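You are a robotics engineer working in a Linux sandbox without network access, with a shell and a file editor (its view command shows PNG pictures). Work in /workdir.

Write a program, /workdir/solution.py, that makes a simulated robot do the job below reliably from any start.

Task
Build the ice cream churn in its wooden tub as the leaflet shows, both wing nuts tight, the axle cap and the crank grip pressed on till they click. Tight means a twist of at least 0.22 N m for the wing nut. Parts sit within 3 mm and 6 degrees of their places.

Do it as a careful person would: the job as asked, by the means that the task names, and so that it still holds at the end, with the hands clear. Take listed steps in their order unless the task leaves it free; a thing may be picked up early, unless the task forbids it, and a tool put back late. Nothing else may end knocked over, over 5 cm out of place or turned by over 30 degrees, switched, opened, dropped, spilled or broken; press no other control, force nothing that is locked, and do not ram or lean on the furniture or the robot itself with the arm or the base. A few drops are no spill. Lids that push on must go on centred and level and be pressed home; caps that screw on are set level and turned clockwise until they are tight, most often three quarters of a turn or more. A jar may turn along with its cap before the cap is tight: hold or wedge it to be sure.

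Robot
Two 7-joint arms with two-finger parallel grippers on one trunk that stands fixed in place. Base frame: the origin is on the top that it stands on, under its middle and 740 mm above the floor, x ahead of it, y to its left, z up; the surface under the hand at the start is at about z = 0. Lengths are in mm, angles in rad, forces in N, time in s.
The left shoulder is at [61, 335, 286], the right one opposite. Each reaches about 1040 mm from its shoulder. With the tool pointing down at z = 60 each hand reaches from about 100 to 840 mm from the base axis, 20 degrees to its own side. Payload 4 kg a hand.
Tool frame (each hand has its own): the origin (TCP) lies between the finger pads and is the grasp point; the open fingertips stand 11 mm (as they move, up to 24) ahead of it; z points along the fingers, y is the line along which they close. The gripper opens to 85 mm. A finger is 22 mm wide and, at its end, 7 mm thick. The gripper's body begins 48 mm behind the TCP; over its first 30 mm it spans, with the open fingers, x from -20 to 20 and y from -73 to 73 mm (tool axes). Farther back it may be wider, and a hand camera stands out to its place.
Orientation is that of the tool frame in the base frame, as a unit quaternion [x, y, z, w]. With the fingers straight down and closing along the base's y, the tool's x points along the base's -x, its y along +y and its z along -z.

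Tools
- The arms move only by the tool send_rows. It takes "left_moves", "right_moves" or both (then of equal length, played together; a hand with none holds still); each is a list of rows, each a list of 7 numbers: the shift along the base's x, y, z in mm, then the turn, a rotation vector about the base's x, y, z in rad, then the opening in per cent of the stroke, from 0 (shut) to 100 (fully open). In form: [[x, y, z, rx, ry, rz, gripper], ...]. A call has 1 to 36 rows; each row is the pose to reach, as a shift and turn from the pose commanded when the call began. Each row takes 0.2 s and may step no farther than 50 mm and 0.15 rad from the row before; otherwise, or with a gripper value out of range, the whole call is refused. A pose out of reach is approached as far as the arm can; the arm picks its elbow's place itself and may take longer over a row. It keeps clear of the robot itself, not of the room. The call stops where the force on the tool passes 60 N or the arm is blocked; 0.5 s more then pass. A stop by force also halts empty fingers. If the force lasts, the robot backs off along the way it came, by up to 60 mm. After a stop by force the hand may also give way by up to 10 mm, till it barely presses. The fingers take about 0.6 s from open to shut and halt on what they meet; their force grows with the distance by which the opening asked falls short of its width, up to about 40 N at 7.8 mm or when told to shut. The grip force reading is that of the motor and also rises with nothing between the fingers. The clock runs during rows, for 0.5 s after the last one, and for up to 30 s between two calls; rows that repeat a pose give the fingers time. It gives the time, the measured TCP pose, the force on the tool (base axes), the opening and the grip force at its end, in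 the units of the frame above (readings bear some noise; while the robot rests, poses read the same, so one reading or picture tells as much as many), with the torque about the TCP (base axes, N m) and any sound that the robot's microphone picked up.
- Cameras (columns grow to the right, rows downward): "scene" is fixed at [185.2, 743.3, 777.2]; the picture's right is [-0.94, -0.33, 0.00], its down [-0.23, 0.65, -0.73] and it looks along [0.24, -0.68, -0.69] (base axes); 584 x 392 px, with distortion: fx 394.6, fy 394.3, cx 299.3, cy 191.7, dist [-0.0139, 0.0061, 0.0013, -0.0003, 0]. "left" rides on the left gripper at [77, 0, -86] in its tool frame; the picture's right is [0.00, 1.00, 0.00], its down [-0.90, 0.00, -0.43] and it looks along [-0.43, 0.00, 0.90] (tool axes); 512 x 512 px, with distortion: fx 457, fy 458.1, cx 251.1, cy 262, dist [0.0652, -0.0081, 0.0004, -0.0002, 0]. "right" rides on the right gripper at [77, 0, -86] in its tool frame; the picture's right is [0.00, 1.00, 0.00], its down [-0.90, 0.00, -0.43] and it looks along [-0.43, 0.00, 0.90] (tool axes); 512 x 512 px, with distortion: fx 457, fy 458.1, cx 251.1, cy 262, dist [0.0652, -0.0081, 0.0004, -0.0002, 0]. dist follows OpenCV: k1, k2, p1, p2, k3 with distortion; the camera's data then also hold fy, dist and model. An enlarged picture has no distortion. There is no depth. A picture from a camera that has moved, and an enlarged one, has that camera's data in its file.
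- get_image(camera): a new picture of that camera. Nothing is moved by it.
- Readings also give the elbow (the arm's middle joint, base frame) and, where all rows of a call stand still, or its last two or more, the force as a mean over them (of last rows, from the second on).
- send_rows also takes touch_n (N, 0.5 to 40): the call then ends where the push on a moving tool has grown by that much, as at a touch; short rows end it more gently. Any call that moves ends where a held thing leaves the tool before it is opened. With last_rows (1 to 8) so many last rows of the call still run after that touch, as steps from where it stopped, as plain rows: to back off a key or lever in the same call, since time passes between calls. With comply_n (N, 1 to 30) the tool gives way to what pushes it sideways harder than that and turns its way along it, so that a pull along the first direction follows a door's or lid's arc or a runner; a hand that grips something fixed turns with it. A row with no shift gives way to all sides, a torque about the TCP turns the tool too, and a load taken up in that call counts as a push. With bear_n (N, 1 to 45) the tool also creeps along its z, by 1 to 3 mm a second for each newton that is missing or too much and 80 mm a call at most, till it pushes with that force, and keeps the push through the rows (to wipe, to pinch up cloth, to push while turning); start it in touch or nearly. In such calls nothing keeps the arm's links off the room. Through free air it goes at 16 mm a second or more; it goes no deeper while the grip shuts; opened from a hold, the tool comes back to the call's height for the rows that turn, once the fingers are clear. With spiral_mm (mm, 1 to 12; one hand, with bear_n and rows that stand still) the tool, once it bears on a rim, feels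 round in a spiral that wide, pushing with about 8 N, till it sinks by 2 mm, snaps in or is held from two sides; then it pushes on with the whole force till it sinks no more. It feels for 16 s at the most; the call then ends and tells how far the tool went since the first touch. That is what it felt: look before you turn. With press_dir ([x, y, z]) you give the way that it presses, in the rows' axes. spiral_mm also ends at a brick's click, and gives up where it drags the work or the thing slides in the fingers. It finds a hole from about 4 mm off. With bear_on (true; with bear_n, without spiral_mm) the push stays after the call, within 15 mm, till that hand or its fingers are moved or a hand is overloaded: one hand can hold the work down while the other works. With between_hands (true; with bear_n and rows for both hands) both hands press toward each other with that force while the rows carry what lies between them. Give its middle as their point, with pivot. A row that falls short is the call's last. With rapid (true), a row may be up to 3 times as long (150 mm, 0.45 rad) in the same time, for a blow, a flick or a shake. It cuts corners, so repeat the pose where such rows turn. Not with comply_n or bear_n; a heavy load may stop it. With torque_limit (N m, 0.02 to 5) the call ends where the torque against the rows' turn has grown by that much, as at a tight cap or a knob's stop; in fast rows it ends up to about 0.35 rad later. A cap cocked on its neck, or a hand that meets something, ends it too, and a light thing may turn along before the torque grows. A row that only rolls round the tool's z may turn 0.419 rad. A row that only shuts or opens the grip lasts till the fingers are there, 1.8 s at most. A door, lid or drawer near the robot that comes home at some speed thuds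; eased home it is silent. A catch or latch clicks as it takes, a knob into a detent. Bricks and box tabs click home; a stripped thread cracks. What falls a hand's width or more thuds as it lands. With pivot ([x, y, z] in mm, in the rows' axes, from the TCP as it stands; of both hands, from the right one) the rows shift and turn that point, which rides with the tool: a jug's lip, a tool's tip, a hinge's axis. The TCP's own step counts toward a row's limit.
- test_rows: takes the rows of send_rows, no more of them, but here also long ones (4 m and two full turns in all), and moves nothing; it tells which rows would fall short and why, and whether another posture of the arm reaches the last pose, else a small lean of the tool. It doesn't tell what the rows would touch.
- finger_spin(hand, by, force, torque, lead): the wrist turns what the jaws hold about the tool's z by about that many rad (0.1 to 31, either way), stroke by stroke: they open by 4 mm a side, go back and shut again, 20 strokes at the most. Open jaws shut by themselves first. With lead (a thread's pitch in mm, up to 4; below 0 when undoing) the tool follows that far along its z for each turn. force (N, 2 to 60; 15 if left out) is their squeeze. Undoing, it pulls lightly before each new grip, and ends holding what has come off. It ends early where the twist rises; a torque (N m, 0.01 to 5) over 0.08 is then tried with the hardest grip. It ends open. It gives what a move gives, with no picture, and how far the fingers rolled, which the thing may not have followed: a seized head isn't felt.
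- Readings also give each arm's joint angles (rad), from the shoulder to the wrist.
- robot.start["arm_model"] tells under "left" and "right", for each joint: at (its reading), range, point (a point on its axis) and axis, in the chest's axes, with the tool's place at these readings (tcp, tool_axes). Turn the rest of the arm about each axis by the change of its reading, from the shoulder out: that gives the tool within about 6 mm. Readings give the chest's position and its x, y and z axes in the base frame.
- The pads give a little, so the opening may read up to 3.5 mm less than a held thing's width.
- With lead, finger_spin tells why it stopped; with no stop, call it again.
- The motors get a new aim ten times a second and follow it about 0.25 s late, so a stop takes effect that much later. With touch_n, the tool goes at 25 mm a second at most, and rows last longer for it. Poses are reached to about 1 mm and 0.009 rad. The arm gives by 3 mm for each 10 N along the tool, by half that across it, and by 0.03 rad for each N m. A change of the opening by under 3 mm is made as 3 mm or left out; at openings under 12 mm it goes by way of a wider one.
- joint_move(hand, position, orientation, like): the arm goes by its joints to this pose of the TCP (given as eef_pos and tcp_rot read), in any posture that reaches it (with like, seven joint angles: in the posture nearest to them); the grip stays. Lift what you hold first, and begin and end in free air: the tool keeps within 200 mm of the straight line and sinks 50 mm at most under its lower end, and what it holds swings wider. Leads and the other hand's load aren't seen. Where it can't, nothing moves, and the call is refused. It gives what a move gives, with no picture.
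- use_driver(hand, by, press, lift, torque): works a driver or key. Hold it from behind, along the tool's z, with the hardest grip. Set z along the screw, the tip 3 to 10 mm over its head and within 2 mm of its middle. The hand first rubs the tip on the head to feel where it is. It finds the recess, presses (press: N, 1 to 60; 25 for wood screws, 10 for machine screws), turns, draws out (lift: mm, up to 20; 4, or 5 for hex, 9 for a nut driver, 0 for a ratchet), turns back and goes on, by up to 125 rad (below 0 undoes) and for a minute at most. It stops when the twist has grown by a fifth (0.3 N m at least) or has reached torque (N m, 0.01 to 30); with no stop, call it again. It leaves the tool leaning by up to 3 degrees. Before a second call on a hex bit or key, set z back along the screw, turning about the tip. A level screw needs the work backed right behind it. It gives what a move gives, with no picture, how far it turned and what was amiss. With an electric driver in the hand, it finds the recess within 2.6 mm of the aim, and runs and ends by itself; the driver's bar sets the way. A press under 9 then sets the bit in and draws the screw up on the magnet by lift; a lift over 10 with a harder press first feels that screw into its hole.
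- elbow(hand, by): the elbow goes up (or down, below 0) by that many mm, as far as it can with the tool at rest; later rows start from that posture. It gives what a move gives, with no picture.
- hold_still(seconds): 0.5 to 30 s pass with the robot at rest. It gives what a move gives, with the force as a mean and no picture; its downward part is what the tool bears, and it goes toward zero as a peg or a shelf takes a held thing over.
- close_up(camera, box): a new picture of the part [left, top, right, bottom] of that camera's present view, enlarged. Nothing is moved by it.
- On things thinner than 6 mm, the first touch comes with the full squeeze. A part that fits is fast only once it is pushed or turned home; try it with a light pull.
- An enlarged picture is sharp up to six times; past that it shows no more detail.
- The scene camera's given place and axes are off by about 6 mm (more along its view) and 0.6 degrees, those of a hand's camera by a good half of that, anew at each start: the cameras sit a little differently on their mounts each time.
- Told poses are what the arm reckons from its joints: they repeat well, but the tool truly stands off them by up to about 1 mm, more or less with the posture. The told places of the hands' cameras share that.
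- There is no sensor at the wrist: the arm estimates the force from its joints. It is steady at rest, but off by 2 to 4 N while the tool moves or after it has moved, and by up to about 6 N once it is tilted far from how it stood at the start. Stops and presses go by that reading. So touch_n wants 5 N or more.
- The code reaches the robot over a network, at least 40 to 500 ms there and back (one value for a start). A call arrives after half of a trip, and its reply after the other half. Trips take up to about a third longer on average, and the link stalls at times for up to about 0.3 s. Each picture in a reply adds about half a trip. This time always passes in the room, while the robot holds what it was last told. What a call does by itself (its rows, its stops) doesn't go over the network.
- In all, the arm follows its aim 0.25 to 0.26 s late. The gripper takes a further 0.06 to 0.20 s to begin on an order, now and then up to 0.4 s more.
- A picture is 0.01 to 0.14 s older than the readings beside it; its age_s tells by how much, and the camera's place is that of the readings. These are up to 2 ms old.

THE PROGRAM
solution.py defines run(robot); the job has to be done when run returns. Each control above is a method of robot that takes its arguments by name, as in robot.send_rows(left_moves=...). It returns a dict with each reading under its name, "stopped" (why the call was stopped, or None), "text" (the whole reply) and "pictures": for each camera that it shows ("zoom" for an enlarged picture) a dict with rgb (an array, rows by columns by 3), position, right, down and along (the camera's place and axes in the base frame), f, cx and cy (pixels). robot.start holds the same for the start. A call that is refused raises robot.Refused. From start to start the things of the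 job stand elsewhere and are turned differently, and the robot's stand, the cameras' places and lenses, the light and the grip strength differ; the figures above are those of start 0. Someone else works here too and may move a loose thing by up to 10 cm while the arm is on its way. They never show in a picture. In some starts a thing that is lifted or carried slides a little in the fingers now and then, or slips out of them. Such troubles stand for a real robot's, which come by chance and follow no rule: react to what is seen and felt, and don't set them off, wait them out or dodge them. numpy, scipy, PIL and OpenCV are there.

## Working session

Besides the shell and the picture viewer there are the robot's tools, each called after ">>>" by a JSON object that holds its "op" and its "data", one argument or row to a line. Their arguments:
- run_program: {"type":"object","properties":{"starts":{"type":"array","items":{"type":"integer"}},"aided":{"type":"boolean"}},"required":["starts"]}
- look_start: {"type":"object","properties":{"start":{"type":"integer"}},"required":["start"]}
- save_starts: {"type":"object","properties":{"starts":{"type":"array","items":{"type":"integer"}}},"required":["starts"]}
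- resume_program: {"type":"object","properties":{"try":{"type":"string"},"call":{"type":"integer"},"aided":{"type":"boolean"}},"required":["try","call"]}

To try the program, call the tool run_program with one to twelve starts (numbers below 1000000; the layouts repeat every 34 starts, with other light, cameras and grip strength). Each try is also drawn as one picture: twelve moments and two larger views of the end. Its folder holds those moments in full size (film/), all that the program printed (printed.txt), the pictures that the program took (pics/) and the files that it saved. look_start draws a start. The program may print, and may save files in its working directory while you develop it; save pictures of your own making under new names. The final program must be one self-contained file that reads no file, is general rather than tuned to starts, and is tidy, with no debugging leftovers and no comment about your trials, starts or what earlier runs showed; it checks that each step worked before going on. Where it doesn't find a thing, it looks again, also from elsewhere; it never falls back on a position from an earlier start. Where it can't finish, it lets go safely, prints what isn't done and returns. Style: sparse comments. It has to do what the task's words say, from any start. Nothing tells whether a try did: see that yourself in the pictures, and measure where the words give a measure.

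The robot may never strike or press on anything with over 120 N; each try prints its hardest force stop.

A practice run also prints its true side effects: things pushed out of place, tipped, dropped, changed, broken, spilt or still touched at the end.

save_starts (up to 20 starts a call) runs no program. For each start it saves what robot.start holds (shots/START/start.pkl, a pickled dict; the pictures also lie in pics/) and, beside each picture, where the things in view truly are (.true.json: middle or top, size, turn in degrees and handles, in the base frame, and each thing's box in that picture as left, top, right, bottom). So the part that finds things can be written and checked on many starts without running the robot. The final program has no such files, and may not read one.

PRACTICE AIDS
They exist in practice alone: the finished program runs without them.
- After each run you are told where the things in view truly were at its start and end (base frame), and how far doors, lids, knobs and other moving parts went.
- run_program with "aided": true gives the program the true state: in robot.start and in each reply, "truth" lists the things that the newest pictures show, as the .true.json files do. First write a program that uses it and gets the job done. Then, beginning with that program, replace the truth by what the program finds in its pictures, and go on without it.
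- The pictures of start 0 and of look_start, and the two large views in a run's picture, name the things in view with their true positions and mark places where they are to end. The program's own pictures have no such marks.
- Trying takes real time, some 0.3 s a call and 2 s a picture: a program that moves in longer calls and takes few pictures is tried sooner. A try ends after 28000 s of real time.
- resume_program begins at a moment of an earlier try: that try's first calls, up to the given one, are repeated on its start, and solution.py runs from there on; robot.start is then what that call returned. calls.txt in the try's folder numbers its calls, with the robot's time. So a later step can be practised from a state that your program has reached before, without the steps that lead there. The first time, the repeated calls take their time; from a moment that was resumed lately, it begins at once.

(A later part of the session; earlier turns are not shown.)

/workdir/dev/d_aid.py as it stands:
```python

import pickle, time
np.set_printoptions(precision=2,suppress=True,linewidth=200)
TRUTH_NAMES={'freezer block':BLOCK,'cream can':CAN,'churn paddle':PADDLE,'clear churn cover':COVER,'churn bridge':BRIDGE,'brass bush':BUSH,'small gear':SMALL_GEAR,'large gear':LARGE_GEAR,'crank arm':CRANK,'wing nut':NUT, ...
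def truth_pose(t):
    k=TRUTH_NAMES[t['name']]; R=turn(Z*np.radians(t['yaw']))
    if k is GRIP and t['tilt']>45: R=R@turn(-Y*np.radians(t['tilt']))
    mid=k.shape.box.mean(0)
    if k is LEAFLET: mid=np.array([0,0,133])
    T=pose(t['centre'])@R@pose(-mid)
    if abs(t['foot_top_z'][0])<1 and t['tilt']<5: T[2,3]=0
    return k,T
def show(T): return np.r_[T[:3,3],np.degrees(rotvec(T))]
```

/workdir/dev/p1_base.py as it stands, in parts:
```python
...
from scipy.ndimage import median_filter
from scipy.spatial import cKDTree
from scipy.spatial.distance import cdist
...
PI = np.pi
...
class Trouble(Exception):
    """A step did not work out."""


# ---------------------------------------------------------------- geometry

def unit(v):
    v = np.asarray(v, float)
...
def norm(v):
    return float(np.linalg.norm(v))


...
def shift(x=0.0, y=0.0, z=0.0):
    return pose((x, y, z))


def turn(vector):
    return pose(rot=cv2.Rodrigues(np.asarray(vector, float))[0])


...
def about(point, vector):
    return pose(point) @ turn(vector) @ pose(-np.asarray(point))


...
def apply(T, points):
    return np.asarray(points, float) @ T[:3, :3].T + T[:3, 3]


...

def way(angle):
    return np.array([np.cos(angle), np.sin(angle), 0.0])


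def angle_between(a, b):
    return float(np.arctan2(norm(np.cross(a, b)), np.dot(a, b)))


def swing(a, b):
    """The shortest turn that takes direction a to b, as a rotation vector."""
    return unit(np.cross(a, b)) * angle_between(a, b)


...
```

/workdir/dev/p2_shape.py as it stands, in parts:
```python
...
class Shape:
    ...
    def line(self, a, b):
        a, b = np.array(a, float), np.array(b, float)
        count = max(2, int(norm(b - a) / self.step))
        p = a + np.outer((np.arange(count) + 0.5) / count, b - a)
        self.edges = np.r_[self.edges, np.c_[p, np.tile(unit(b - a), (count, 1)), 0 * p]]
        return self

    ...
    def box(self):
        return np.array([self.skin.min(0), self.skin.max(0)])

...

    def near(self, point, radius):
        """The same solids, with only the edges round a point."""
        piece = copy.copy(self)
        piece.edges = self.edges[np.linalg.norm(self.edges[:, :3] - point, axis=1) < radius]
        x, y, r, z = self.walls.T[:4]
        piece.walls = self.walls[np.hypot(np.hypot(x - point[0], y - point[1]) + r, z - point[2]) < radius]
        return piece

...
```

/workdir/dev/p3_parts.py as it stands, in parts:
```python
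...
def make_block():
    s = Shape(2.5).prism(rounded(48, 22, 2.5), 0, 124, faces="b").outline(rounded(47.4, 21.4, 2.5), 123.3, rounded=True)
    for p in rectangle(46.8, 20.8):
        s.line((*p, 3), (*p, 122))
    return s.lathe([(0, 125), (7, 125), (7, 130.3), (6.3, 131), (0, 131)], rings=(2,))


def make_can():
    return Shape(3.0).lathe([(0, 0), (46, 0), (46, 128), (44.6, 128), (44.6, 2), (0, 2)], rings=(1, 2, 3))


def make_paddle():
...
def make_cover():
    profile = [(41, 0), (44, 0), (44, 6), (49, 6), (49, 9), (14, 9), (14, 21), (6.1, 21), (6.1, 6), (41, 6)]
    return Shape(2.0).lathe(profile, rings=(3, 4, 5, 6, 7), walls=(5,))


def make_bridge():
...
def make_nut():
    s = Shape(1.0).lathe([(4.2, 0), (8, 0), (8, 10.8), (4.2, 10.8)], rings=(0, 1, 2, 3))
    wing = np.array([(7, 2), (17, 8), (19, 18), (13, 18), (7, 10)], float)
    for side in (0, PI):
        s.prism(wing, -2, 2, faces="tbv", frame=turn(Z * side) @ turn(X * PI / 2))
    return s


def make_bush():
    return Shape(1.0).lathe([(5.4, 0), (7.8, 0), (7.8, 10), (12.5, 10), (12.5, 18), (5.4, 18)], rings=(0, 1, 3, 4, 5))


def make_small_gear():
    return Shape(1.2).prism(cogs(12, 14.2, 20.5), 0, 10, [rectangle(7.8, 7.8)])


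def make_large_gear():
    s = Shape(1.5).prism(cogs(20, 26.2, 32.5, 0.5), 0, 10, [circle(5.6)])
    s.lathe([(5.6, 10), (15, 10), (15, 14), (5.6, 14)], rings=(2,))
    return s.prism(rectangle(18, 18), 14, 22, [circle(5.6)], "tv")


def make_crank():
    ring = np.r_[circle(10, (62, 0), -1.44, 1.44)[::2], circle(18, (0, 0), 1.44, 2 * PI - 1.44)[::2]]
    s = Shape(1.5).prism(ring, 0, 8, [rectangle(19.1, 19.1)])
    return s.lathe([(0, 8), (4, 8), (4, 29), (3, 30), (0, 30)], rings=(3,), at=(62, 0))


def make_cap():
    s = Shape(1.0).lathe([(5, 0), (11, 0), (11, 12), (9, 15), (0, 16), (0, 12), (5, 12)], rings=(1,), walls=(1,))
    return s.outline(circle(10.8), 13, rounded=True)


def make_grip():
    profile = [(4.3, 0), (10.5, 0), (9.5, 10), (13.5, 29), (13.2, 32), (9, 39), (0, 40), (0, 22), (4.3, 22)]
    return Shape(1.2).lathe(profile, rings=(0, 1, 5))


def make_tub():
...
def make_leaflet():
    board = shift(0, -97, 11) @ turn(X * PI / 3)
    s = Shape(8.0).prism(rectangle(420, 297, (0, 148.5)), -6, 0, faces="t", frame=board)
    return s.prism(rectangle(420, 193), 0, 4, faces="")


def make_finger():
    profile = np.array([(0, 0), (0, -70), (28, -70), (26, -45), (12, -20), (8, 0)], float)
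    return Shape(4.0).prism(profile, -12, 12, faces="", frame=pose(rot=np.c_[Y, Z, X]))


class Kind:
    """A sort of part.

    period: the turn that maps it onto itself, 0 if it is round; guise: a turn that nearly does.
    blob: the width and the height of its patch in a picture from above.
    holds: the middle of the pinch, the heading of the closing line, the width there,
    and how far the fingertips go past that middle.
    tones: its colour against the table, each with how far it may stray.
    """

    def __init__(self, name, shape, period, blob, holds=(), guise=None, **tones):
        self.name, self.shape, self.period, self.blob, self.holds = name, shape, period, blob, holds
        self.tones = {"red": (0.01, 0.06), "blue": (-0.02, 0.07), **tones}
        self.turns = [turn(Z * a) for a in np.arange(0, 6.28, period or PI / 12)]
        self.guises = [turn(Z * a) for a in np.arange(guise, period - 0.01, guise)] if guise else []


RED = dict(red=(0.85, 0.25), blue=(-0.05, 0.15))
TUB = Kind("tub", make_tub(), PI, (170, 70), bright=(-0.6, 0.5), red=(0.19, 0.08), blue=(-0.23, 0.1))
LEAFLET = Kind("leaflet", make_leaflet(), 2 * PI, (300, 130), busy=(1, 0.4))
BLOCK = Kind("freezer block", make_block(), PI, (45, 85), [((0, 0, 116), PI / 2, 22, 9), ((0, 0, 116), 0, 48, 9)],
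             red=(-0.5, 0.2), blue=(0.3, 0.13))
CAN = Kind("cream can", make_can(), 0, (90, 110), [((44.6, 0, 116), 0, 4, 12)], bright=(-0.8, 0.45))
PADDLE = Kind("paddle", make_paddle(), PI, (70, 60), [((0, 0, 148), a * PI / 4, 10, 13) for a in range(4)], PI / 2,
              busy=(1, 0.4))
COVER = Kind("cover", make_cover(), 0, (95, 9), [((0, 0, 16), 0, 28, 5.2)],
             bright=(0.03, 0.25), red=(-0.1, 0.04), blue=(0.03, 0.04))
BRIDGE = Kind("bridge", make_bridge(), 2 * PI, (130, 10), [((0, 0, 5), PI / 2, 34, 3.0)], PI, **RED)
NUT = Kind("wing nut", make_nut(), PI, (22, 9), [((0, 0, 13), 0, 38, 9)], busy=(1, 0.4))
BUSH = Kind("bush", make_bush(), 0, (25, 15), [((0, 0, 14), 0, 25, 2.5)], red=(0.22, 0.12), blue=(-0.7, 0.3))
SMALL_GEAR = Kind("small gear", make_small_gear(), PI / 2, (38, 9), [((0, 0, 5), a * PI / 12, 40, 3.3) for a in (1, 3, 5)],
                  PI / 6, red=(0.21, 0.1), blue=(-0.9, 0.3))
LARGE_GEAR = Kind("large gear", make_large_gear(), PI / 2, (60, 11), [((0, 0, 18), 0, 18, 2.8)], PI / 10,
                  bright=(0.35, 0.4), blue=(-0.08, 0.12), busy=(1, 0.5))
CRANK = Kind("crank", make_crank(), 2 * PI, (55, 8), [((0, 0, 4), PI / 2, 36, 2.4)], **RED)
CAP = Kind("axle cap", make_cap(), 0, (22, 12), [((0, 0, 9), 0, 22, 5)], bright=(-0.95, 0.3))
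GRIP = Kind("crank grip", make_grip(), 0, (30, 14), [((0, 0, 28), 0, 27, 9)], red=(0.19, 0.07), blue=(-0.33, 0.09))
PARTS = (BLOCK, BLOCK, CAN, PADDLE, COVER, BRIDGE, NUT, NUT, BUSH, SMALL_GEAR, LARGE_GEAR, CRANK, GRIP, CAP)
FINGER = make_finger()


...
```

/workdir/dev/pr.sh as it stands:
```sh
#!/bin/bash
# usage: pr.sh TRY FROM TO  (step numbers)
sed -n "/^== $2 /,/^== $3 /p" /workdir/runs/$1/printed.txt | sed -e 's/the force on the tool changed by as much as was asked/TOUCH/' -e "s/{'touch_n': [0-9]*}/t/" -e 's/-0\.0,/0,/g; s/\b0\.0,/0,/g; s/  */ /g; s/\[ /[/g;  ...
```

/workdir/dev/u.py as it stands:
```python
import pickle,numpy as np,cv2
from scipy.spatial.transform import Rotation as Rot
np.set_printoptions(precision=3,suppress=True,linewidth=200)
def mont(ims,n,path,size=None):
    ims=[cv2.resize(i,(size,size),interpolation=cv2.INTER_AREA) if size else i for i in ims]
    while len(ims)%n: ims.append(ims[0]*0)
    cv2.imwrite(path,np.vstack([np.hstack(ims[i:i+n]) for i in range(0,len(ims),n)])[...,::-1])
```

```bash
cd /workdir && grep -h -o "stopped in.*" runs/01[1-4]_start0/printed.txt | sed 's/row [0-9]*/row N/' | cut -c1-220 | sort | uniq -c | sort -rn | head; bash dev/pr.sh 014_start0 10 12 170 | head -60; cat dev/layout.py | head -20
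```

```text
      3 stopped in row N (left hand): the force on the tool changed by as much as was asked; the commanded pose now lies on the row's line, as far along as the tool got {'stopped in row 3 (left hand)': "the force on the tool cha
      2 stopped in row N (right hand): the force on the tool changed by as much as was asked; the commanded pose now lies on the row's line, as far along as the tool got {'stopped in row 3 (right hand)': "the force on the tool c
      2 stopped in row N (right hand): the force on the tool changed by as much as was asked 
      2 stopped in row N (left hand): the torque grew by the amount asked 
      2 stopped in row N (left hand): the force on the tool changed by as much as was asked; the commanded pose now lies on the row's line, as far along as the tool got {'stopped in row 7 (left hand)': "the force on the tool cha
      2 stopped in row N (left hand): the force on the tool changed by as much as was asked; the commanded pose now lies on the row's line, as far along as the tool got {'stopped in row 6 (left hand)': "the force on the tool cha
      1 stopped in row N (right hand): the force on the tool changed by as much as was asked; the commanded pose now lies on the row's line, as far along as the tool got {'stopped in row 6 (right hand)': "the force on the tool c
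      1 stopped in row N (right hand): the force on the tool changed by as much as was asked; the commanded pose now lies on the row's line, as far along as the tool got {'stopped in row 4 (right hand)': "the force on the tool c
      1 stopped in row N (right hand): the force on the tool changed by as much as was asked; the commanded pose now lies on the row's line, as far along as the tool got {'stopped in row 1 (right hand)': "the force on the tool c
      1 stopped in row N (left hand): the held thing left the tool; the commanded pose is now the measured one {'stopped in row 6 (left hand)': 'the held thing left the tool; the commanded pose is now the measured one'}
== 10 large gear
614 pick l [-44.4,5.6,-74.6,-0.0] tcp=[124.7 -124.5 74.7] F=[2.5,-0.1,-1.0] w=34.0/0.1 
 [35] pick largegear d=[0.01 -0.17 -0.97 -0. -0. 0.03] sc=0.35>0.63/484 at [124.58 -125.12 -0.97 -0. -0. 82.93]
617 pick l [-0.1,-0.6,-34.9,0.0] t tcp=[124.2 -125.5 40.4] F=[1.9,-0.1,0.3] w=34.0/0.1 
618 pick l [0,0,0,0.0] tcp=[124.1 -125.5 40.2] F=[1.9,-0.1,0.3] w=18.0/39.3 
619 pick l [0,0,35.0,0.0] part=[124.9 -125.3 34.5] F=[1.2,0.1,-1.9] w=18.0/40.3 
 [36] check_hold largegear d=[0.1 -0.05 0.83 0.02 -0.13 0.12] sc=0.26>0.45/345 at [124.82 -125.35 33.68 -0.16 -0.18 82.87]
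 [37] aim tub d=[0.67 1.1 -0. -0. 0. -0.94] sc=0.53>0.65/81 at [345.19 0.21 0. -0. -0. -93.25]
 [38] pinpoint bridge d=[3.09 -0.6 -0. 0. 0. 0. ] sc=0.08>0.78/32 at [347.79 0.18 160. 0. -0. -93.47]
629 aim l [-52.1,2.6,0.6,-0.0] part=[344.8 -47.6 222.8] F=[1.6,-0.9,-0.5] w=18.0/40.1 
 [39] check_hold largegear d=[-0. 0. 0.04 -0. -0.05 0.05] sc=0.42>0.42/345 at [344.76 -47.64 222.73 -0.34 0.09 87.11]
630 enter l [0.2,-0.3,-6.7,-0.0] t part=[345.5 -48.4 216.5] F=[1.5,-1.4,-0.1] w=18.0/40.3 
631 enter l [-0.7,0.8,-3.5,0.0] part=[343.9 -47.7 212.9] F=[1.7,-0.9,0.2] w=18.0/39.9 
633 enter l [0.9,0.1,-6.4,0.0] t part=[344.9 -47.3 206.6] F=[1.6,-1.1,-0.5] w=18.0/39.9 
634 enter l [0,-0.6,-13.6,-0.0] t part=[345.3 -48.2 192.8] F=[2.0,0.6,-1.0] w=18.0/39.9 
636 enter l [-0.4,0.4,-2.8,-0.0] part=[345. -47.2 190.1] F=[2.0,-0.8,-1.0] w=18.0/40.2 
637 enter l [-0.2,-0.6,-6.6,0.0] t part=[344.8 -48. 186.1] F=[1.0,-0.4,4.1] w=18.0/39.9 
638 enter l [-0.1,0.6,3.9,0.0] part=[344.7 -47.2 187.4] F=[1.2,-1.5,-1.8] w=18.0/39.9 
640 enter l [0.1,-0.7,-3.9,-0.0] t part=[345.1 -48.2 186.3] F=[0.9,-1.1,3.2] w=18.0/39.8 
641 enter l [-0.3,0.3,3.7,-0.1] part=[345.1 -48.2 186.8] F=[1.1,-0.9,-1.3] w=18.0/40.0 
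642 enter l [-0.2,0.5,-3.3,0.0] t part=[344.9 -47.9 186.4] F=[1.8,-2.3,3.2] w=18.0/39.7 
644 enter l [0.1,0.2,3.6,0.1] part=[344.4 -47.1 187.6] F=[-0.1,0.9,-3.1] w=18.0/39.8 
645 enter l [0.3,-0.6,-4.1,0.0] t part=[344.4 -47.5 183.2] F=[0.1,0.3,-2.1] w=18.0/40.0 
646 insert l [0,0,-6.7,0.0] t part=[344.7 -47.8 177. ] F=[0.9,0.6,-1.2] w=18.0/40.5 
648 release l [0,0,0,0.0] tcp=[344.6 -47.6 218.3] F=[0.7,0.7,-1.6] w=26.0/0.0 
649 release l [0.2,0.1,24.0,0.0] tcp=[344.4 -47.4 242. ] F=[1.5,-0.8,-2.6] w=26.0/0.1 
== 11 crank
668 pick r [0.5,44.6,-69.9,-0.0] tcp=[670.4 -228. 65.1] F=[0.5,-1.6,0.9] w=52.0/0.1 
 [40] pick crank d=[-0.18 0.01 0. -0. 0. -0.02] sc=0.73>0.84/293 at [670.22 -228.09 0. -0. -0. -89.53]
671 pick r [-0.2,-0.1,-40.3,0.0] t tcp=[670.8 -228.6 24.6] F=[0.9,0.1,0.2] w=52.0/0.2 
673 pick r [0,0,0,0.0] tcp=[670.7 -228.6 24.6] F=[0.9,-0.1,-0.2] w=36.0/39.8 
674 pick r [0,0,35.0,0.0] part=[670.6 -227.8 34.7] F=[0.3,-0.3,-1.2] w=36.0/39.7 
 [41] check_hold crank d=[0.11 0.08 0.51 0.02 -0.35 -0.42] sc=0.59>0.83/234 at [670.78 -227.64 34.18 -0.04 -0.31 -89.2 ]
 [42] aim tub d=[0.86 -0.37 0. -0. -0. 0.52] sc=0.74>0.73/86 at [346.04 -0.16 0. -0. -0. -92.73]
 [43] pinpoint largegear d=[-1.01 0.83 0. 0. -0. -0.61] sc=0.27>0.65/63 at [345.02 -47.38 178. 0. -0. -88.51]
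682 aim r [-0.8,54.8,0,-0.0] part=[345.8 -47.5 222. ] F=[0.2,-1.1,-0.6] w=36.0/39.6 
 [44] check_hold crank d=[0.02 0.01 0.02 0.03 -0.01 0.03] sc=0.79>0.80/234 at [345.94 -47.41 221.96 -0.29 -0.04 -88.44]
683 enter r [0.2,-0.8,-6.0,-0.0] t part=[346.1 -48.7 216.5] F=[0.8,-0.1,-0.1] w=36.0/39.8 
684 enter r [0,0.5,-3.5,0.0] part=[346.4 -48.4 213.2] F=[0.8,-0.4,0.3] w=36.0/39.5 
686 enter r [-0.1,0.3,-6.7,-0.0] t part=[346.2 -48.1 206.2] F=[0.5,-0.4,0.1] w=36.0/39.8 
688 enter r [-1.1,0.7,-4.2,-0.0] part=[345.1 -46.5 202.1] F=[1.5,-0.9,0.3] w=36.0/39.7 
690 enter r [-0.3,-0.8,-6.6,-0.0] t part=[344.9 -47.4 199.3] F=[0.8,0.5,0.1] w=36.0/39.6 stopped in row 5 (right hand): TOUCH 
691 enter r [0.2,0,2.7,0.0] part=[345.1 -47. 202.3] F=[1.1,-0.3,-0.9] w=36.0/39.9 
693 enter r [-0.1,-0.4,-6.8,-0.0] t part=[345.6 -47.2 199. ] F=[0.8,-0.8,-0.5] w=36.0/39.7 stopped in row 5 (right hand): TOUCH 
694 enter r [-0.5,0.5,3.0,-0.0] part=[344.4 -46.7 202.4] F=[1.0,-1.3,-1.3] w=36.0/39.3 
696 enter r [0.4,-0.1,-6.9,0.0] t part=[345.1 -47. 197.8] F=[0,-0.2,5.1] w=36.0/39.6 
697 enter r [-0.1,-1.1,4.2,-0.0] part=[344.9 -48.2 199.7] F=[1.0,-0.9,-1.6] w=36.0/39.4 
698 enter r [0.1,0.1,-4.2,-0.0] t part=[344.8 -48.2 195.1] F=[0.8,-1.4,-0.8] w=36.0/39.6 
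699 insert r [0,0,-4.6,-0.0] t part=[345.1 -47.5 192.5] F=[0.8,-1.1,2.4] w=36.0/40.0 
700 release r [0,0,0,0.0] tcp=[345.2 -48.4 215.5] F=[1.2,-1.0,-0.2] w=44.4/0.0 
702 release r [0.1,-0.3,24.0,0.0] tcp=[345.1 -49.5 239.5] F=[1.0,-0.6,-0.7] w=44.4/0.0 
== 12 axle cap
import json,pickle,numpy as np,cv2
def truth(s):
    best=[]
    for c in ['scene','left','right']:
        t=json.load(open(f'shots/{s}/pics/000_{c}.true.json'))['things']
        if len(t)>len(best): best=t
    return best
if __name__=='__main__':
  col={'freezer block':(255,100,0),'cream can':(90,90,90),'churn paddle':(200,0,200),'clear churn cover':(200,200,0),'churn bridge':(0,0,255),'brass bush':(0,120,160),'small gear':(0,200,255),'large gear':(0,160,0),'crank arm':(0,0,160),'wing nut':(0,0,0),'axle cap':(120,0,0),'wooden crank grip':(60,120,200),'churn tub':(0,80,150),'leaflet':(150,150,150)}
  W,H=470,390;k=0.33
  for page in range(3):
    im=np.full((H*3,W*4,3),255,np.uint8)
    for i in range(12):
        s=page*12+i
        if s>33: break
        ox,oy=W*(i%4),H*(i//4)
        P=lambda x,y:(int(ox+W/2-y*k),int(oy+H-30-x*k))
        cv2.rectangle(im,(ox,oy),(ox+W,oy+H),(0,0,0))
        cv2.putText(im,str(s),(ox+5,oy+20),0,0.7,(0,0,0),2)
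        for y in (330,-330): 
```

```bash
cd /workdir && python3 - <<'E'
import re,numpy as np
np.set_printoptions(precision=1,suppress=True,linewidth=200)
series=[]
for r in ('012','013','014'):
    cur=None
    for l in open(f'runs/{r}_start0/printed.txt'):
        m=re.match(r'(\d+) (\w+) ([lr]) \[([^\]]*)\].*?part=\[([^\]]*)\] F=\[([^\]]*)\]',l)
        if not m: 
            if l.startswith('=='): cur=None
            continue
        who=m[2]; st=np.array(eval(m[4]))[:3]; p=np.array(m[5].split(),float)
        if len(eval(m[4]))!=4: continue
        if who=='aim': cur=[np.r_[0,0,0]]; series.append(cur); c=p.copy(); continue
        if cur is None or who not in('enter',): continue
        if 'stopped' in l or abs(eval(m[4])[3])>0.02 or eval(m[6])[2]>3: cur=None; continue
        c=c+st; cur.append(p-c)
for s in series:
    s=np.array(s); print(s[:,0],s[:,1])
E
```

```text
[0.  0.1 0.1 0.1] [0.  0.1 0.1 0.4]
[ 0.   0.3 -0.1 -0.1] [ 0.  -0.1 -0.8 -0.3]
[ 0.  -0.5 -0.5 -0.5  0.  -0.3 -0.6] [ 0.  -0.5  0.8 -0.1  0.   0.4  0.8]
[ 0.  -0.2 -0.2 -0.2] [ 0.   0.  -0.1  0.2]
[ 0.   0.5 -0.4 -0.3  0.1  0.2] [ 0.  -0.5 -0.6 -0.3 -0.6  0. ]
[0.  0.1 0.4 0.3 0.3] [ 0.  -0.4 -0.6 -0.6  0.3]
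[ 0.  -1.1 -0.1 -0.2] [ 0.  -0.3 -0.6 -0.6]
```

```bash
cd /workdir
ls runs/012_start0/*.pkl runs/014_start0/*.jpg runs/012_start0/*.jpg | grep pick_ ; cat dev/d_data.py; grep -h "pick [a-z]* d=" runs/012_start0/printed.txt runs/014_start0/printed.txt | cut -c1-110
```

```text
runs/012_start0/dbg001_pick_freezerblock.jpg
runs/012_start0/dbg005_pick_freezerblock.jpg
runs/012_start0/dbg009_pick_creamcan.jpg
runs/012_start0/dbg013_pick_paddle.jpg
runs/012_start0/dbg017_pick_cover.jpg
runs/012_start0/dbg021_pick_bridge.jpg
runs/012_start0/dbg025_pick_wingnut.jpg
runs/012_start0/dbg029_pick_wingnut.jpg
runs/012_start0/dbg033_pick_bush.jpg
runs/012_start0/dbg037_pick_smallgear.jpg
runs/012_start0/dbg041_pick_largegear.jpg
runs/012_start0/dbg045_pick_crank.jpg
runs/012_start0/dbg049_pick_axlecap.jpg
runs/014_start0/dbg001_pick_wingnut.jpg
runs/014_start0/dbg009_pick_wingnut.jpg
runs/014_start0/dbg024_pick_bush.jpg
runs/014_start0/dbg030_pick_smallgear.jpg
runs/014_start0/dbg035_pick_largegear.jpg
runs/014_start0/dbg040_pick_crank.jpg
runs/014_start0/dbg045_pick_axlecap.jpg
import sys,pickle,glob,json; sys.path[:0]=['dev','.']
from u import mont
from layout import truth
for f in sorted(glob.glob('dev/p[0-9]*.py'))+['dev/d_aid.py']: exec(compile(open(f).read(),f,'exec'))
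def fingers(tool,width): return [(FINGER, tool @ turn(Z * a) @ shift(0, width / 2, finger_tip(width))) for a in (0, PI)]
def logview(l,mount=np.eye(4)):
    v=View(dict(rgb=l['rgb'],f=l['f'],cx=l['centre'][0],cy=l['centre'][1]),l['told']@mount,fingers(l['tool'],l['width'])); v.tool=l['tool']; return v
def dataset(shots=True):
    for s in (6,12,17,25):
        D=pickle.load(open(f'runs/010_start{s}/log.pkl','rb'))
        for i,l in enumerate(D['log']): yield f'{s}:{i}{l["tag"]}',logview(l),[truth_pose(t) for t in D['truth']]
    for s in range(34 if shots else 0):
        st=pickle.load(open(f'shots/{s}/start.pkl','rb'))
        for h in HANDS:
            p=st['pictures'][h]; tool=pose(st[h+'_eef_pos'],Rotation.from_quat(st[h+'_tcp_rot']).as_matrix())
            yield f'{s}:{h}',View(p,pose(p['position'],Rig.axes_of(p)),fingers(tool,85)),[truth_pose(t) for t in truth(s)]
def overlay(v,items,up=1,col=(0,255,0),im=None):
    im=cv2.resize(v.rgb,None,fx=up,fy=up,interpolation=cv2.INTER_CUBIC) if im is None else im
    for sh,T in items:
        rows=v.edges_of(sh,T); uv,n=v.trace(rows,T)
        for p in uv: cv2.circle(im,tuple(np.round(((p+.5)*up-.5)*16).astype(int)),9,col,-1,cv2.LINE_AA,4)
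    return im
   [1] pick freezerblock d=[-0.46 -0.55 -1.37 -0.    0.   -1.73] sc=0.56>0.71 at [344.56 177.98  -1.37  -0.   
   [5] pick freezerblock d=[-0.36 -0.46 -1.15 -0.    0.    0.99] sc=0.62>0.74 at [522.02  69.08  -1.15  -0.   
   [9] pick creamcan d=[-1.21  0.06 -1.65 -0.   -0.    1.35] sc=0.41>0.57 at [574.13 231.89  -1.65  -0.    -0.
   [13] pick paddle d=[ 0.4   0.36 -0.4   0.    0.   -0.18] sc=0.39>0.52 at [ 353.2  -324.76   -0.4    -0.    
   [17] pick cover d=[ 0.43  0.13 -1.12  0.   -0.    0.12] sc=0.26>0.64 at [ 497.56  380.86   -1.12    0.     
   [21] pick bridge d=[ 0.13  0.18 -0.63  0.   -0.   -0.05] sc=0.84>0.86 at [ 397.52 -189.5    -0.63   -0.    
   [25] pick wingnut d=[ 0.01 -0.03  0.36  0.    0.    0.02] sc=0.40>0.41 at [ 412.17  230.15    0.36   -0.   
   [29] pick wingnut d=[-0.07 -0.05 -0.85 -0.    0.    0.01] sc=0.28>0.38 at [550.71 -16.5   -0.85  -0.     0.
   [33] pick bush d=[-0.04  0.16  0.03 -0.    0.    0.08] sc=0.68>0.79 at [310.84 237.18   0.03   0.     0.   
   [37] pick smallgear d=[ 0.09  0.01 -0.28 -0.   -0.    0.04] sc=0.66>0.69 at [ 160.2    89.34   -0.28    0. 
   [41] pick largegear d=[-0.02  0.16 -0.85 -0.    0.    0.01] sc=0.39>0.61 at [ 124.14 -124.9    -0.85    0. 
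   [45] pick crank d=[ 0.18  0.02 -0.12 -0.   -0.   -0.03] sc=0.87>0.89 at [ 670.53 -227.93   -0.12   -0.     
   [49] pick axlecap d=[ 0.08  0.16 -1.72  0.    0.   -0.29] sc=0.31>0.55 at [ 165.21 -213.34   -1.72    0.   
   [1] pick wingnut d=[-0.01  0.07 -0.55  0.    0.    0.05] sc=0.33>0.38/236 at [ 411.97  230.13   -0.55   -0.
   [9] pick wingnut d=[-0.08 -0.02 -0.64 -0.    0.    0.05] sc=0.30>0.37/236 at [550.74 -16.82  -0.64  -0.    
   [24] pick bush d=[ 0.26  0.51  0.35 -0.    0.   -0.13] sc=0.29>0.74/176 at [310.83 238.25   0.35  -0.     0
   [30] pick smallgear d=[ 0.1   0.16 -0.53  0.    0.    0.02] sc=0.47>0.64/277 at [ 160.15   88.4    -0.53   
   [35] pick largegear d=[ 0.01 -0.17 -0.97 -0.   -0.    0.03] sc=0.35>0.63/484 at [ 124.58 -125.12   -0.97   
   [40] pick crank d=[-0.18  0.01  0.   -0.    0.   -0.02] sc=0.73>0.84/293 at [ 670.22 -228.09    0.     -0. 
   [45] pick axlecap d=[-0.12 -0.09 -0.64 -0.   -0.   -0.14] sc=0.61>0.75/92 at [ 165.13 -213.59   -0.64   -0.
```

```bash
cd /workdir && cp -r dev /workdir/dev_ctx3 && python3 - <<'E'
import re
def sub(path, old, new, count=1):
    s=open(path).read(); assert old in s,(path,old); open(path,'w').write(s.replace(old,new,count))
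sub('dev/p1_base.py','from scipy.spatial import cKDTree','from scipy.spatial import ConvexHull, Delaunay, cKDTree')
sub('dev/p1_base.py','''    """A step did not work out."""
''','''    """A step did not work out."""


class Lost(Trouble):
    """A part is not where it was."""
''')
sub('dev/p1_base.py','''def way(angle):''','''def lean_of(T):
    return angle_between(T[:3, 2], Z)


def way(angle):''')
sub('dev/p2_shape.py','''    def near(self, point, radius):''','''    def grounded(self, T):
        """The same pose, raised or lowered till the shape touches the table."""
        return shift(z=-apply(T, self.skin)[:, 2].min()) @ T

    def near(self, point, radius):''')
s=open('dev/p3_parts.py').read()
s=s[:s.index('class Kind:')]+'''class Kind:
    """A sort of part.

    period: the turn that maps it onto itself, 0 if it is round; guise: a turn that nearly does.
    clarity: how well its edges show in a close picture.
    blob: the width and the height of its patch in a picture from above.
    holds: pinches that can build it in; spare: pinches that can only move it about.
    tones: its colour against the table, each with how far it may stray.
    """

    def __init__(self, name, shape, period, clarity, blob, holds=(), spare=(), guise=None, **tones):
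        self.name, self.shape, self.period, self.clarity, self.blob = name, shape, period, clarity, blob
        self.holds, self.spare = list(holds), list(spare)
        self.tones = {"red": (0.01, 0.06), "blue": (-0.02, 0.07), **tones}
        self.turns = [turn(Z * a) for a in np.arange(0, 6.28, period or PI / 12)]
        self.guises = [turn(Z * a) for a in np.arange(guise, period - 0.01, guise)] if guise else []

    @functools.cached_property
    def falls(self):
        """The poses other than upright in which it can rest on the table."""
        planes = ConvexHull(self.shape.skin).equations
        downs = planes[:, :3]
        heights = -(downs @ self.shape.skin.mean(0) + planes[:, 3])
        stable = []
        for k in np.argsort(heights):
            down = downs[k] if self.period else np.array([norm(downs[k, :2]), 0, downs[k, 2]])
            steady = heights[k] < heights[downs @ downs[k] > 0.94].min() + 0.05
            if steady and all(apply(S, down) @ known < 0.97 for S in self.turns for known in [-Z, *stable]):
                stable.append(down)
        return [self.shape.grounded(turn(swing(down + 1e-6 * X, -Z))) for down in stable]


# The middle of a pinch, the heading of its closing line, the width there, and how far the fingertips go past it.
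Pinch = collections.namedtuple("Pinch", "middle heading width depth")


def all_round(middle, width, depth, count=8):
    return [Pinch(middle, k * PI / count, width, depth) for k in range(count)]


RED = dict(red=(0.85, 0.25), blue=(-0.05, 0.15))
TUB = Kind("tub", make_tub(), PI, 0.75, (170, 70), bright=(-0.6, 0.5), red=(0.19, 0.08), blue=(-0.23, 0.1))
LEAFLET = Kind("leaflet", make_leaflet(), 2 * PI, 0.85, (300, 130))
BLOCK = Kind("freezer block", make_block(), PI, 0.75, (45, 85),
             [Pinch((0, 0, 116), PI / 2, 22, 9), Pinch((0, 0, 116), 0, 48, 9)],
             [Pinch((0, 0, 85), PI / 2, 22, 9), Pinch((0, 0, 85), 0, 48, 9)], red=(-0.5, 0.2), blue=(0.3, 0.13))
CAN = Kind("cream can", make_can(), 0, 0.58, (90, 110), [Pinch((44.6, 0, 116), 0, 4, 12)], bright=(-0.8, 0.45))
PADDLE = Kind("paddle", make_paddle(), PI, 0.5, (70, 60), all_round((0, 0, 148), 10, 13, 4),
              all_round((0, 0, 125), 10, 9), PI / 2, busy=(1, 0.4))
COVER = Kind("cover", make_cover(), 0, 0.6, (95, 9), [Pinch((0, 0, 16), 0, 28, 5.2)],
             bright=(0.03, 0.25), red=(-0.1, 0.04), blue=(0.03, 0.04))
BRIDGE = Kind("bridge", make_bridge(), 2 * PI, 0.82, (130, 10), [Pinch((0, 0, 5), PI / 2, 34, 3.0)],
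              all_round((48, 0, 38), 10, 12), PI, **RED)
NUT = Kind("wing nut", make_nut(), PI, 0.37, (22, 9), [Pinch((0, 0, 6), PI / 2 - 0.3, 16, 3.5)],
           [Pinch((0, 0, 6), PI / 2 + 0.3, 16, 3.5), Pinch((0, 0, 15), 0, 38, 9)], busy=(1, 0.4))
BUSH = Kind("bush", make_bush(), 0, 0.75, (25, 15), [Pinch((0, 0, 14), 0, 25, 2.5)], red=(0.22, 0.12), blue=(-0.7, 0.3))
SMALL_GEAR = Kind("small gear", make_small_gear(), PI / 2, 0.55, (38, 9),
                  [Pinch((0, 0, 5), k * PI / 12, 40, 3.3) for k in (1, 3, 5)], (), PI / 6, red=(0.21, 0.1), blue=(-0.9, 0.3))
LARGE_GEAR = Kind("large gear", make_large_gear(), PI / 2, 0.55, (60, 11), [Pinch((0, 0, 18), 0, 18, 2.8)],
                  all_round((0, 0, 5), 64, 3.3, 5), PI / 10, bright=(0.35, 0.4), blue=(-0.08, 0.12), busy=(1, 0.5))
CRANK = Kind("crank", make_crank(), 2 * PI, 0.82, (55, 8), [Pinch((0, 0, 4), PI / 2, 36, 2.4)],
             all_round((62, 0, 21), 8, 9), **RED)
CAP = Kind("axle cap", make_cap(), 0, 0.7, (22, 12), [Pinch((0, 0, 9), 0, 22, 5)], bright=(-0.95, 0.3))
GRIP = Kind("crank grip", make_grip(), 0, 0.7, (30, 14), [Pinch((0, 0, 29), 0, 27, 9)], red=(0.19, 0.07), blue=(-0.33, 0.09))
FINGER = make_finger()


class Thing:
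    """One part: its pose where that is known, and its seat in the tub once it is built in."""

    def __init__(self, kind):
        self.kind, self.shape, self.name = kind, kind.shape, kind.name
        self.T = self.seat = None

    @property
    def middle(self):
        return apply(self.T, self.shape.box.mean(0))

    def surroundings(self, margin):
        points = apply(self.T, self.shape.sparse)
        return np.concatenate([points + margin * way(a) for a in np.arange(4) * PI / 2])
'''
open('dev/p3_parts.py','w').write(s)
E
python3 - <<'E'
import os; os.chdir('/workdir')
exec(open('dev/d_data.py').read())
for k in (BLOCK,CAN,PADDLE,COVER,BRIDGE,NUT,BUSH,SMALL_GEAR,LARGE_GEAR,CRANK,CAP,GRIP):
    t=time.time(); F=k.falls
    print(k.name,round(time.time()-t,2),[(np.round(-T[2,:3],2).tolist(),round(np.degrees(lean_of(T))),round(apply(T,k.shape.skin.mean(0))[2],1)) for T in F])
E
```

```text
freezer block 0.0 [([0.0, 1.0, -0.0], 90, np.float64(11.0)), ([0.56, 0.83, 0.0], 90, np.float64(21.4)), ([-0.56, 0.83, -0.0], 90, np.float64(21.5)), ([1.0, -0.0, -0.0], 90, np.float64(24.0)), ([0.83, 0.56, -0.0], 90, np.float64(25.0)), ([-0.83, 0.56, -0.0], 90, np.float64(25.1)), ([0.0, 0.84, 0.55], 123, np.float64(37.5))]
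cream can 0.01 [([1.0, -0.0, -0.0], 90, np.float64(45.9)), ([0.0, -0.0, 1.0], 180, np.float64(73.0))]
paddle 0.0 [([0.39, 0.9, 0.2], 101, np.float64(26.4)), ([0.39, -0.9, 0.2], 101, np.float64(26.4)), ([0.0, 0.98, 0.22], 102, np.float64(27.4)), ([0.7, 0.71, 0.0], 90, np.float64(30.0)), ([0.7, -0.71, 0.0], 90, np.float64(30.0)), ([1.0, -0.0, -0.0], 90, np.float64(40.0)), ([0.88, -0.0, 0.48], 119, np.float64(56.2)), ([0.0, -0.0, 1.0], 180, np.float64(111.0))]
cover 0.01 [([0.0, -0.0, 1.0], 180, np.float64(13.7)), ([0.77, -0.0, -0.64], 50, np.float64(38.3)), ([1.0, -0.0, -0.0], 90, np.float64(48.9))]
bridge 0.0 [([0.04, 0.94, 0.35], 111, np.float64(18.8)), ([0.04, -0.94, 0.35], 111, np.float64(18.9)), ([0.04, 1.0, -0.0], 90, np.float64(21.2)), ([0.04, -1.0, -0.0], 90, np.float64(21.2))]
wing nut 0.0 [([0.0, -1.0, -0.0], 90, np.float64(8.0)), ([0.32, -0.95, -0.0], 90, np.float64(8.0)), ([-0.32, -0.95, -0.0], 90, np.float64(8.0)), ([0.0, -0.77, 0.64], 130, np.float64(8.4)), ([0.0, -0.0, 1.0], 180, np.float64(10.7)), ([-0.65, 0.13, -0.75], 41, np.float64(10.7)), ([-0.65, -0.13, -0.75], 41, np.float64(10.7)), ([-0.98, -0.0, -0.2], 79, np.float64(16.5))]
bush 0.01 [([0.0, -0.0, 1.0], 180, np.float64(7.0)), ([0.9, -0.0, -0.43], 65, np.float64(11.7)), ([1.0, -0.0, -0.0], 90, np.float64(12.5))]
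small gear 0.0 [([0.0, -0.0, 1.0], 180, np.float64(4.5)), ([-0.71, -0.71, -0.0], 90, np.float64(20.0)), ([-0.97, -0.26, -0.0], 90, np.float64(20.0)), ([-0.26, -0.97, -0.0], 90, np.float64(20.0))]
large gear 0.01 [([0.0, -0.0, 1.0], 180, np.float64(14.1)), ([0.46, -0.0, 0.89], 153, np.float64(16.6)), ([0.81, 0.59, 0.0], 90, np.float64(32.2)), ([0.59, 0.81, 0.0], 90, np.float64(32.2)), ([0.95, 0.31, -0.0], 90, np.float64(32.2)), ([0.31, 0.95, 0.0], 90, np.float64(32.2)), ([1.0, -0.0, -0.0], 90, np.float64(32.2))]
crank 0.0 [([0.12, 0.95, 0.28], 106, np.float64(12.6)), ([0.12, -0.95, 0.28], 106, np.float64(12.6)), ([-0.27, -0.0, 0.96], 164, np.float64(14.2))]
axle cap 0.01 [([0.11, -0.0, 0.99], 174, np.float64(7.6)), ([1.0, -0.0, -0.0], 90, np.float64(11.0)), ([0.83, -0.0, 0.55], 124, np.float64(11.1))]
crank grip 0.01 [([0.99, -0.0, -0.1], 84, np.float64(12.7)), ([0.87, -0.0, 0.49], 119, np.float64(16.3)), ([0.11, -0.0, 0.99], 174, np.float64(17.8))]
```

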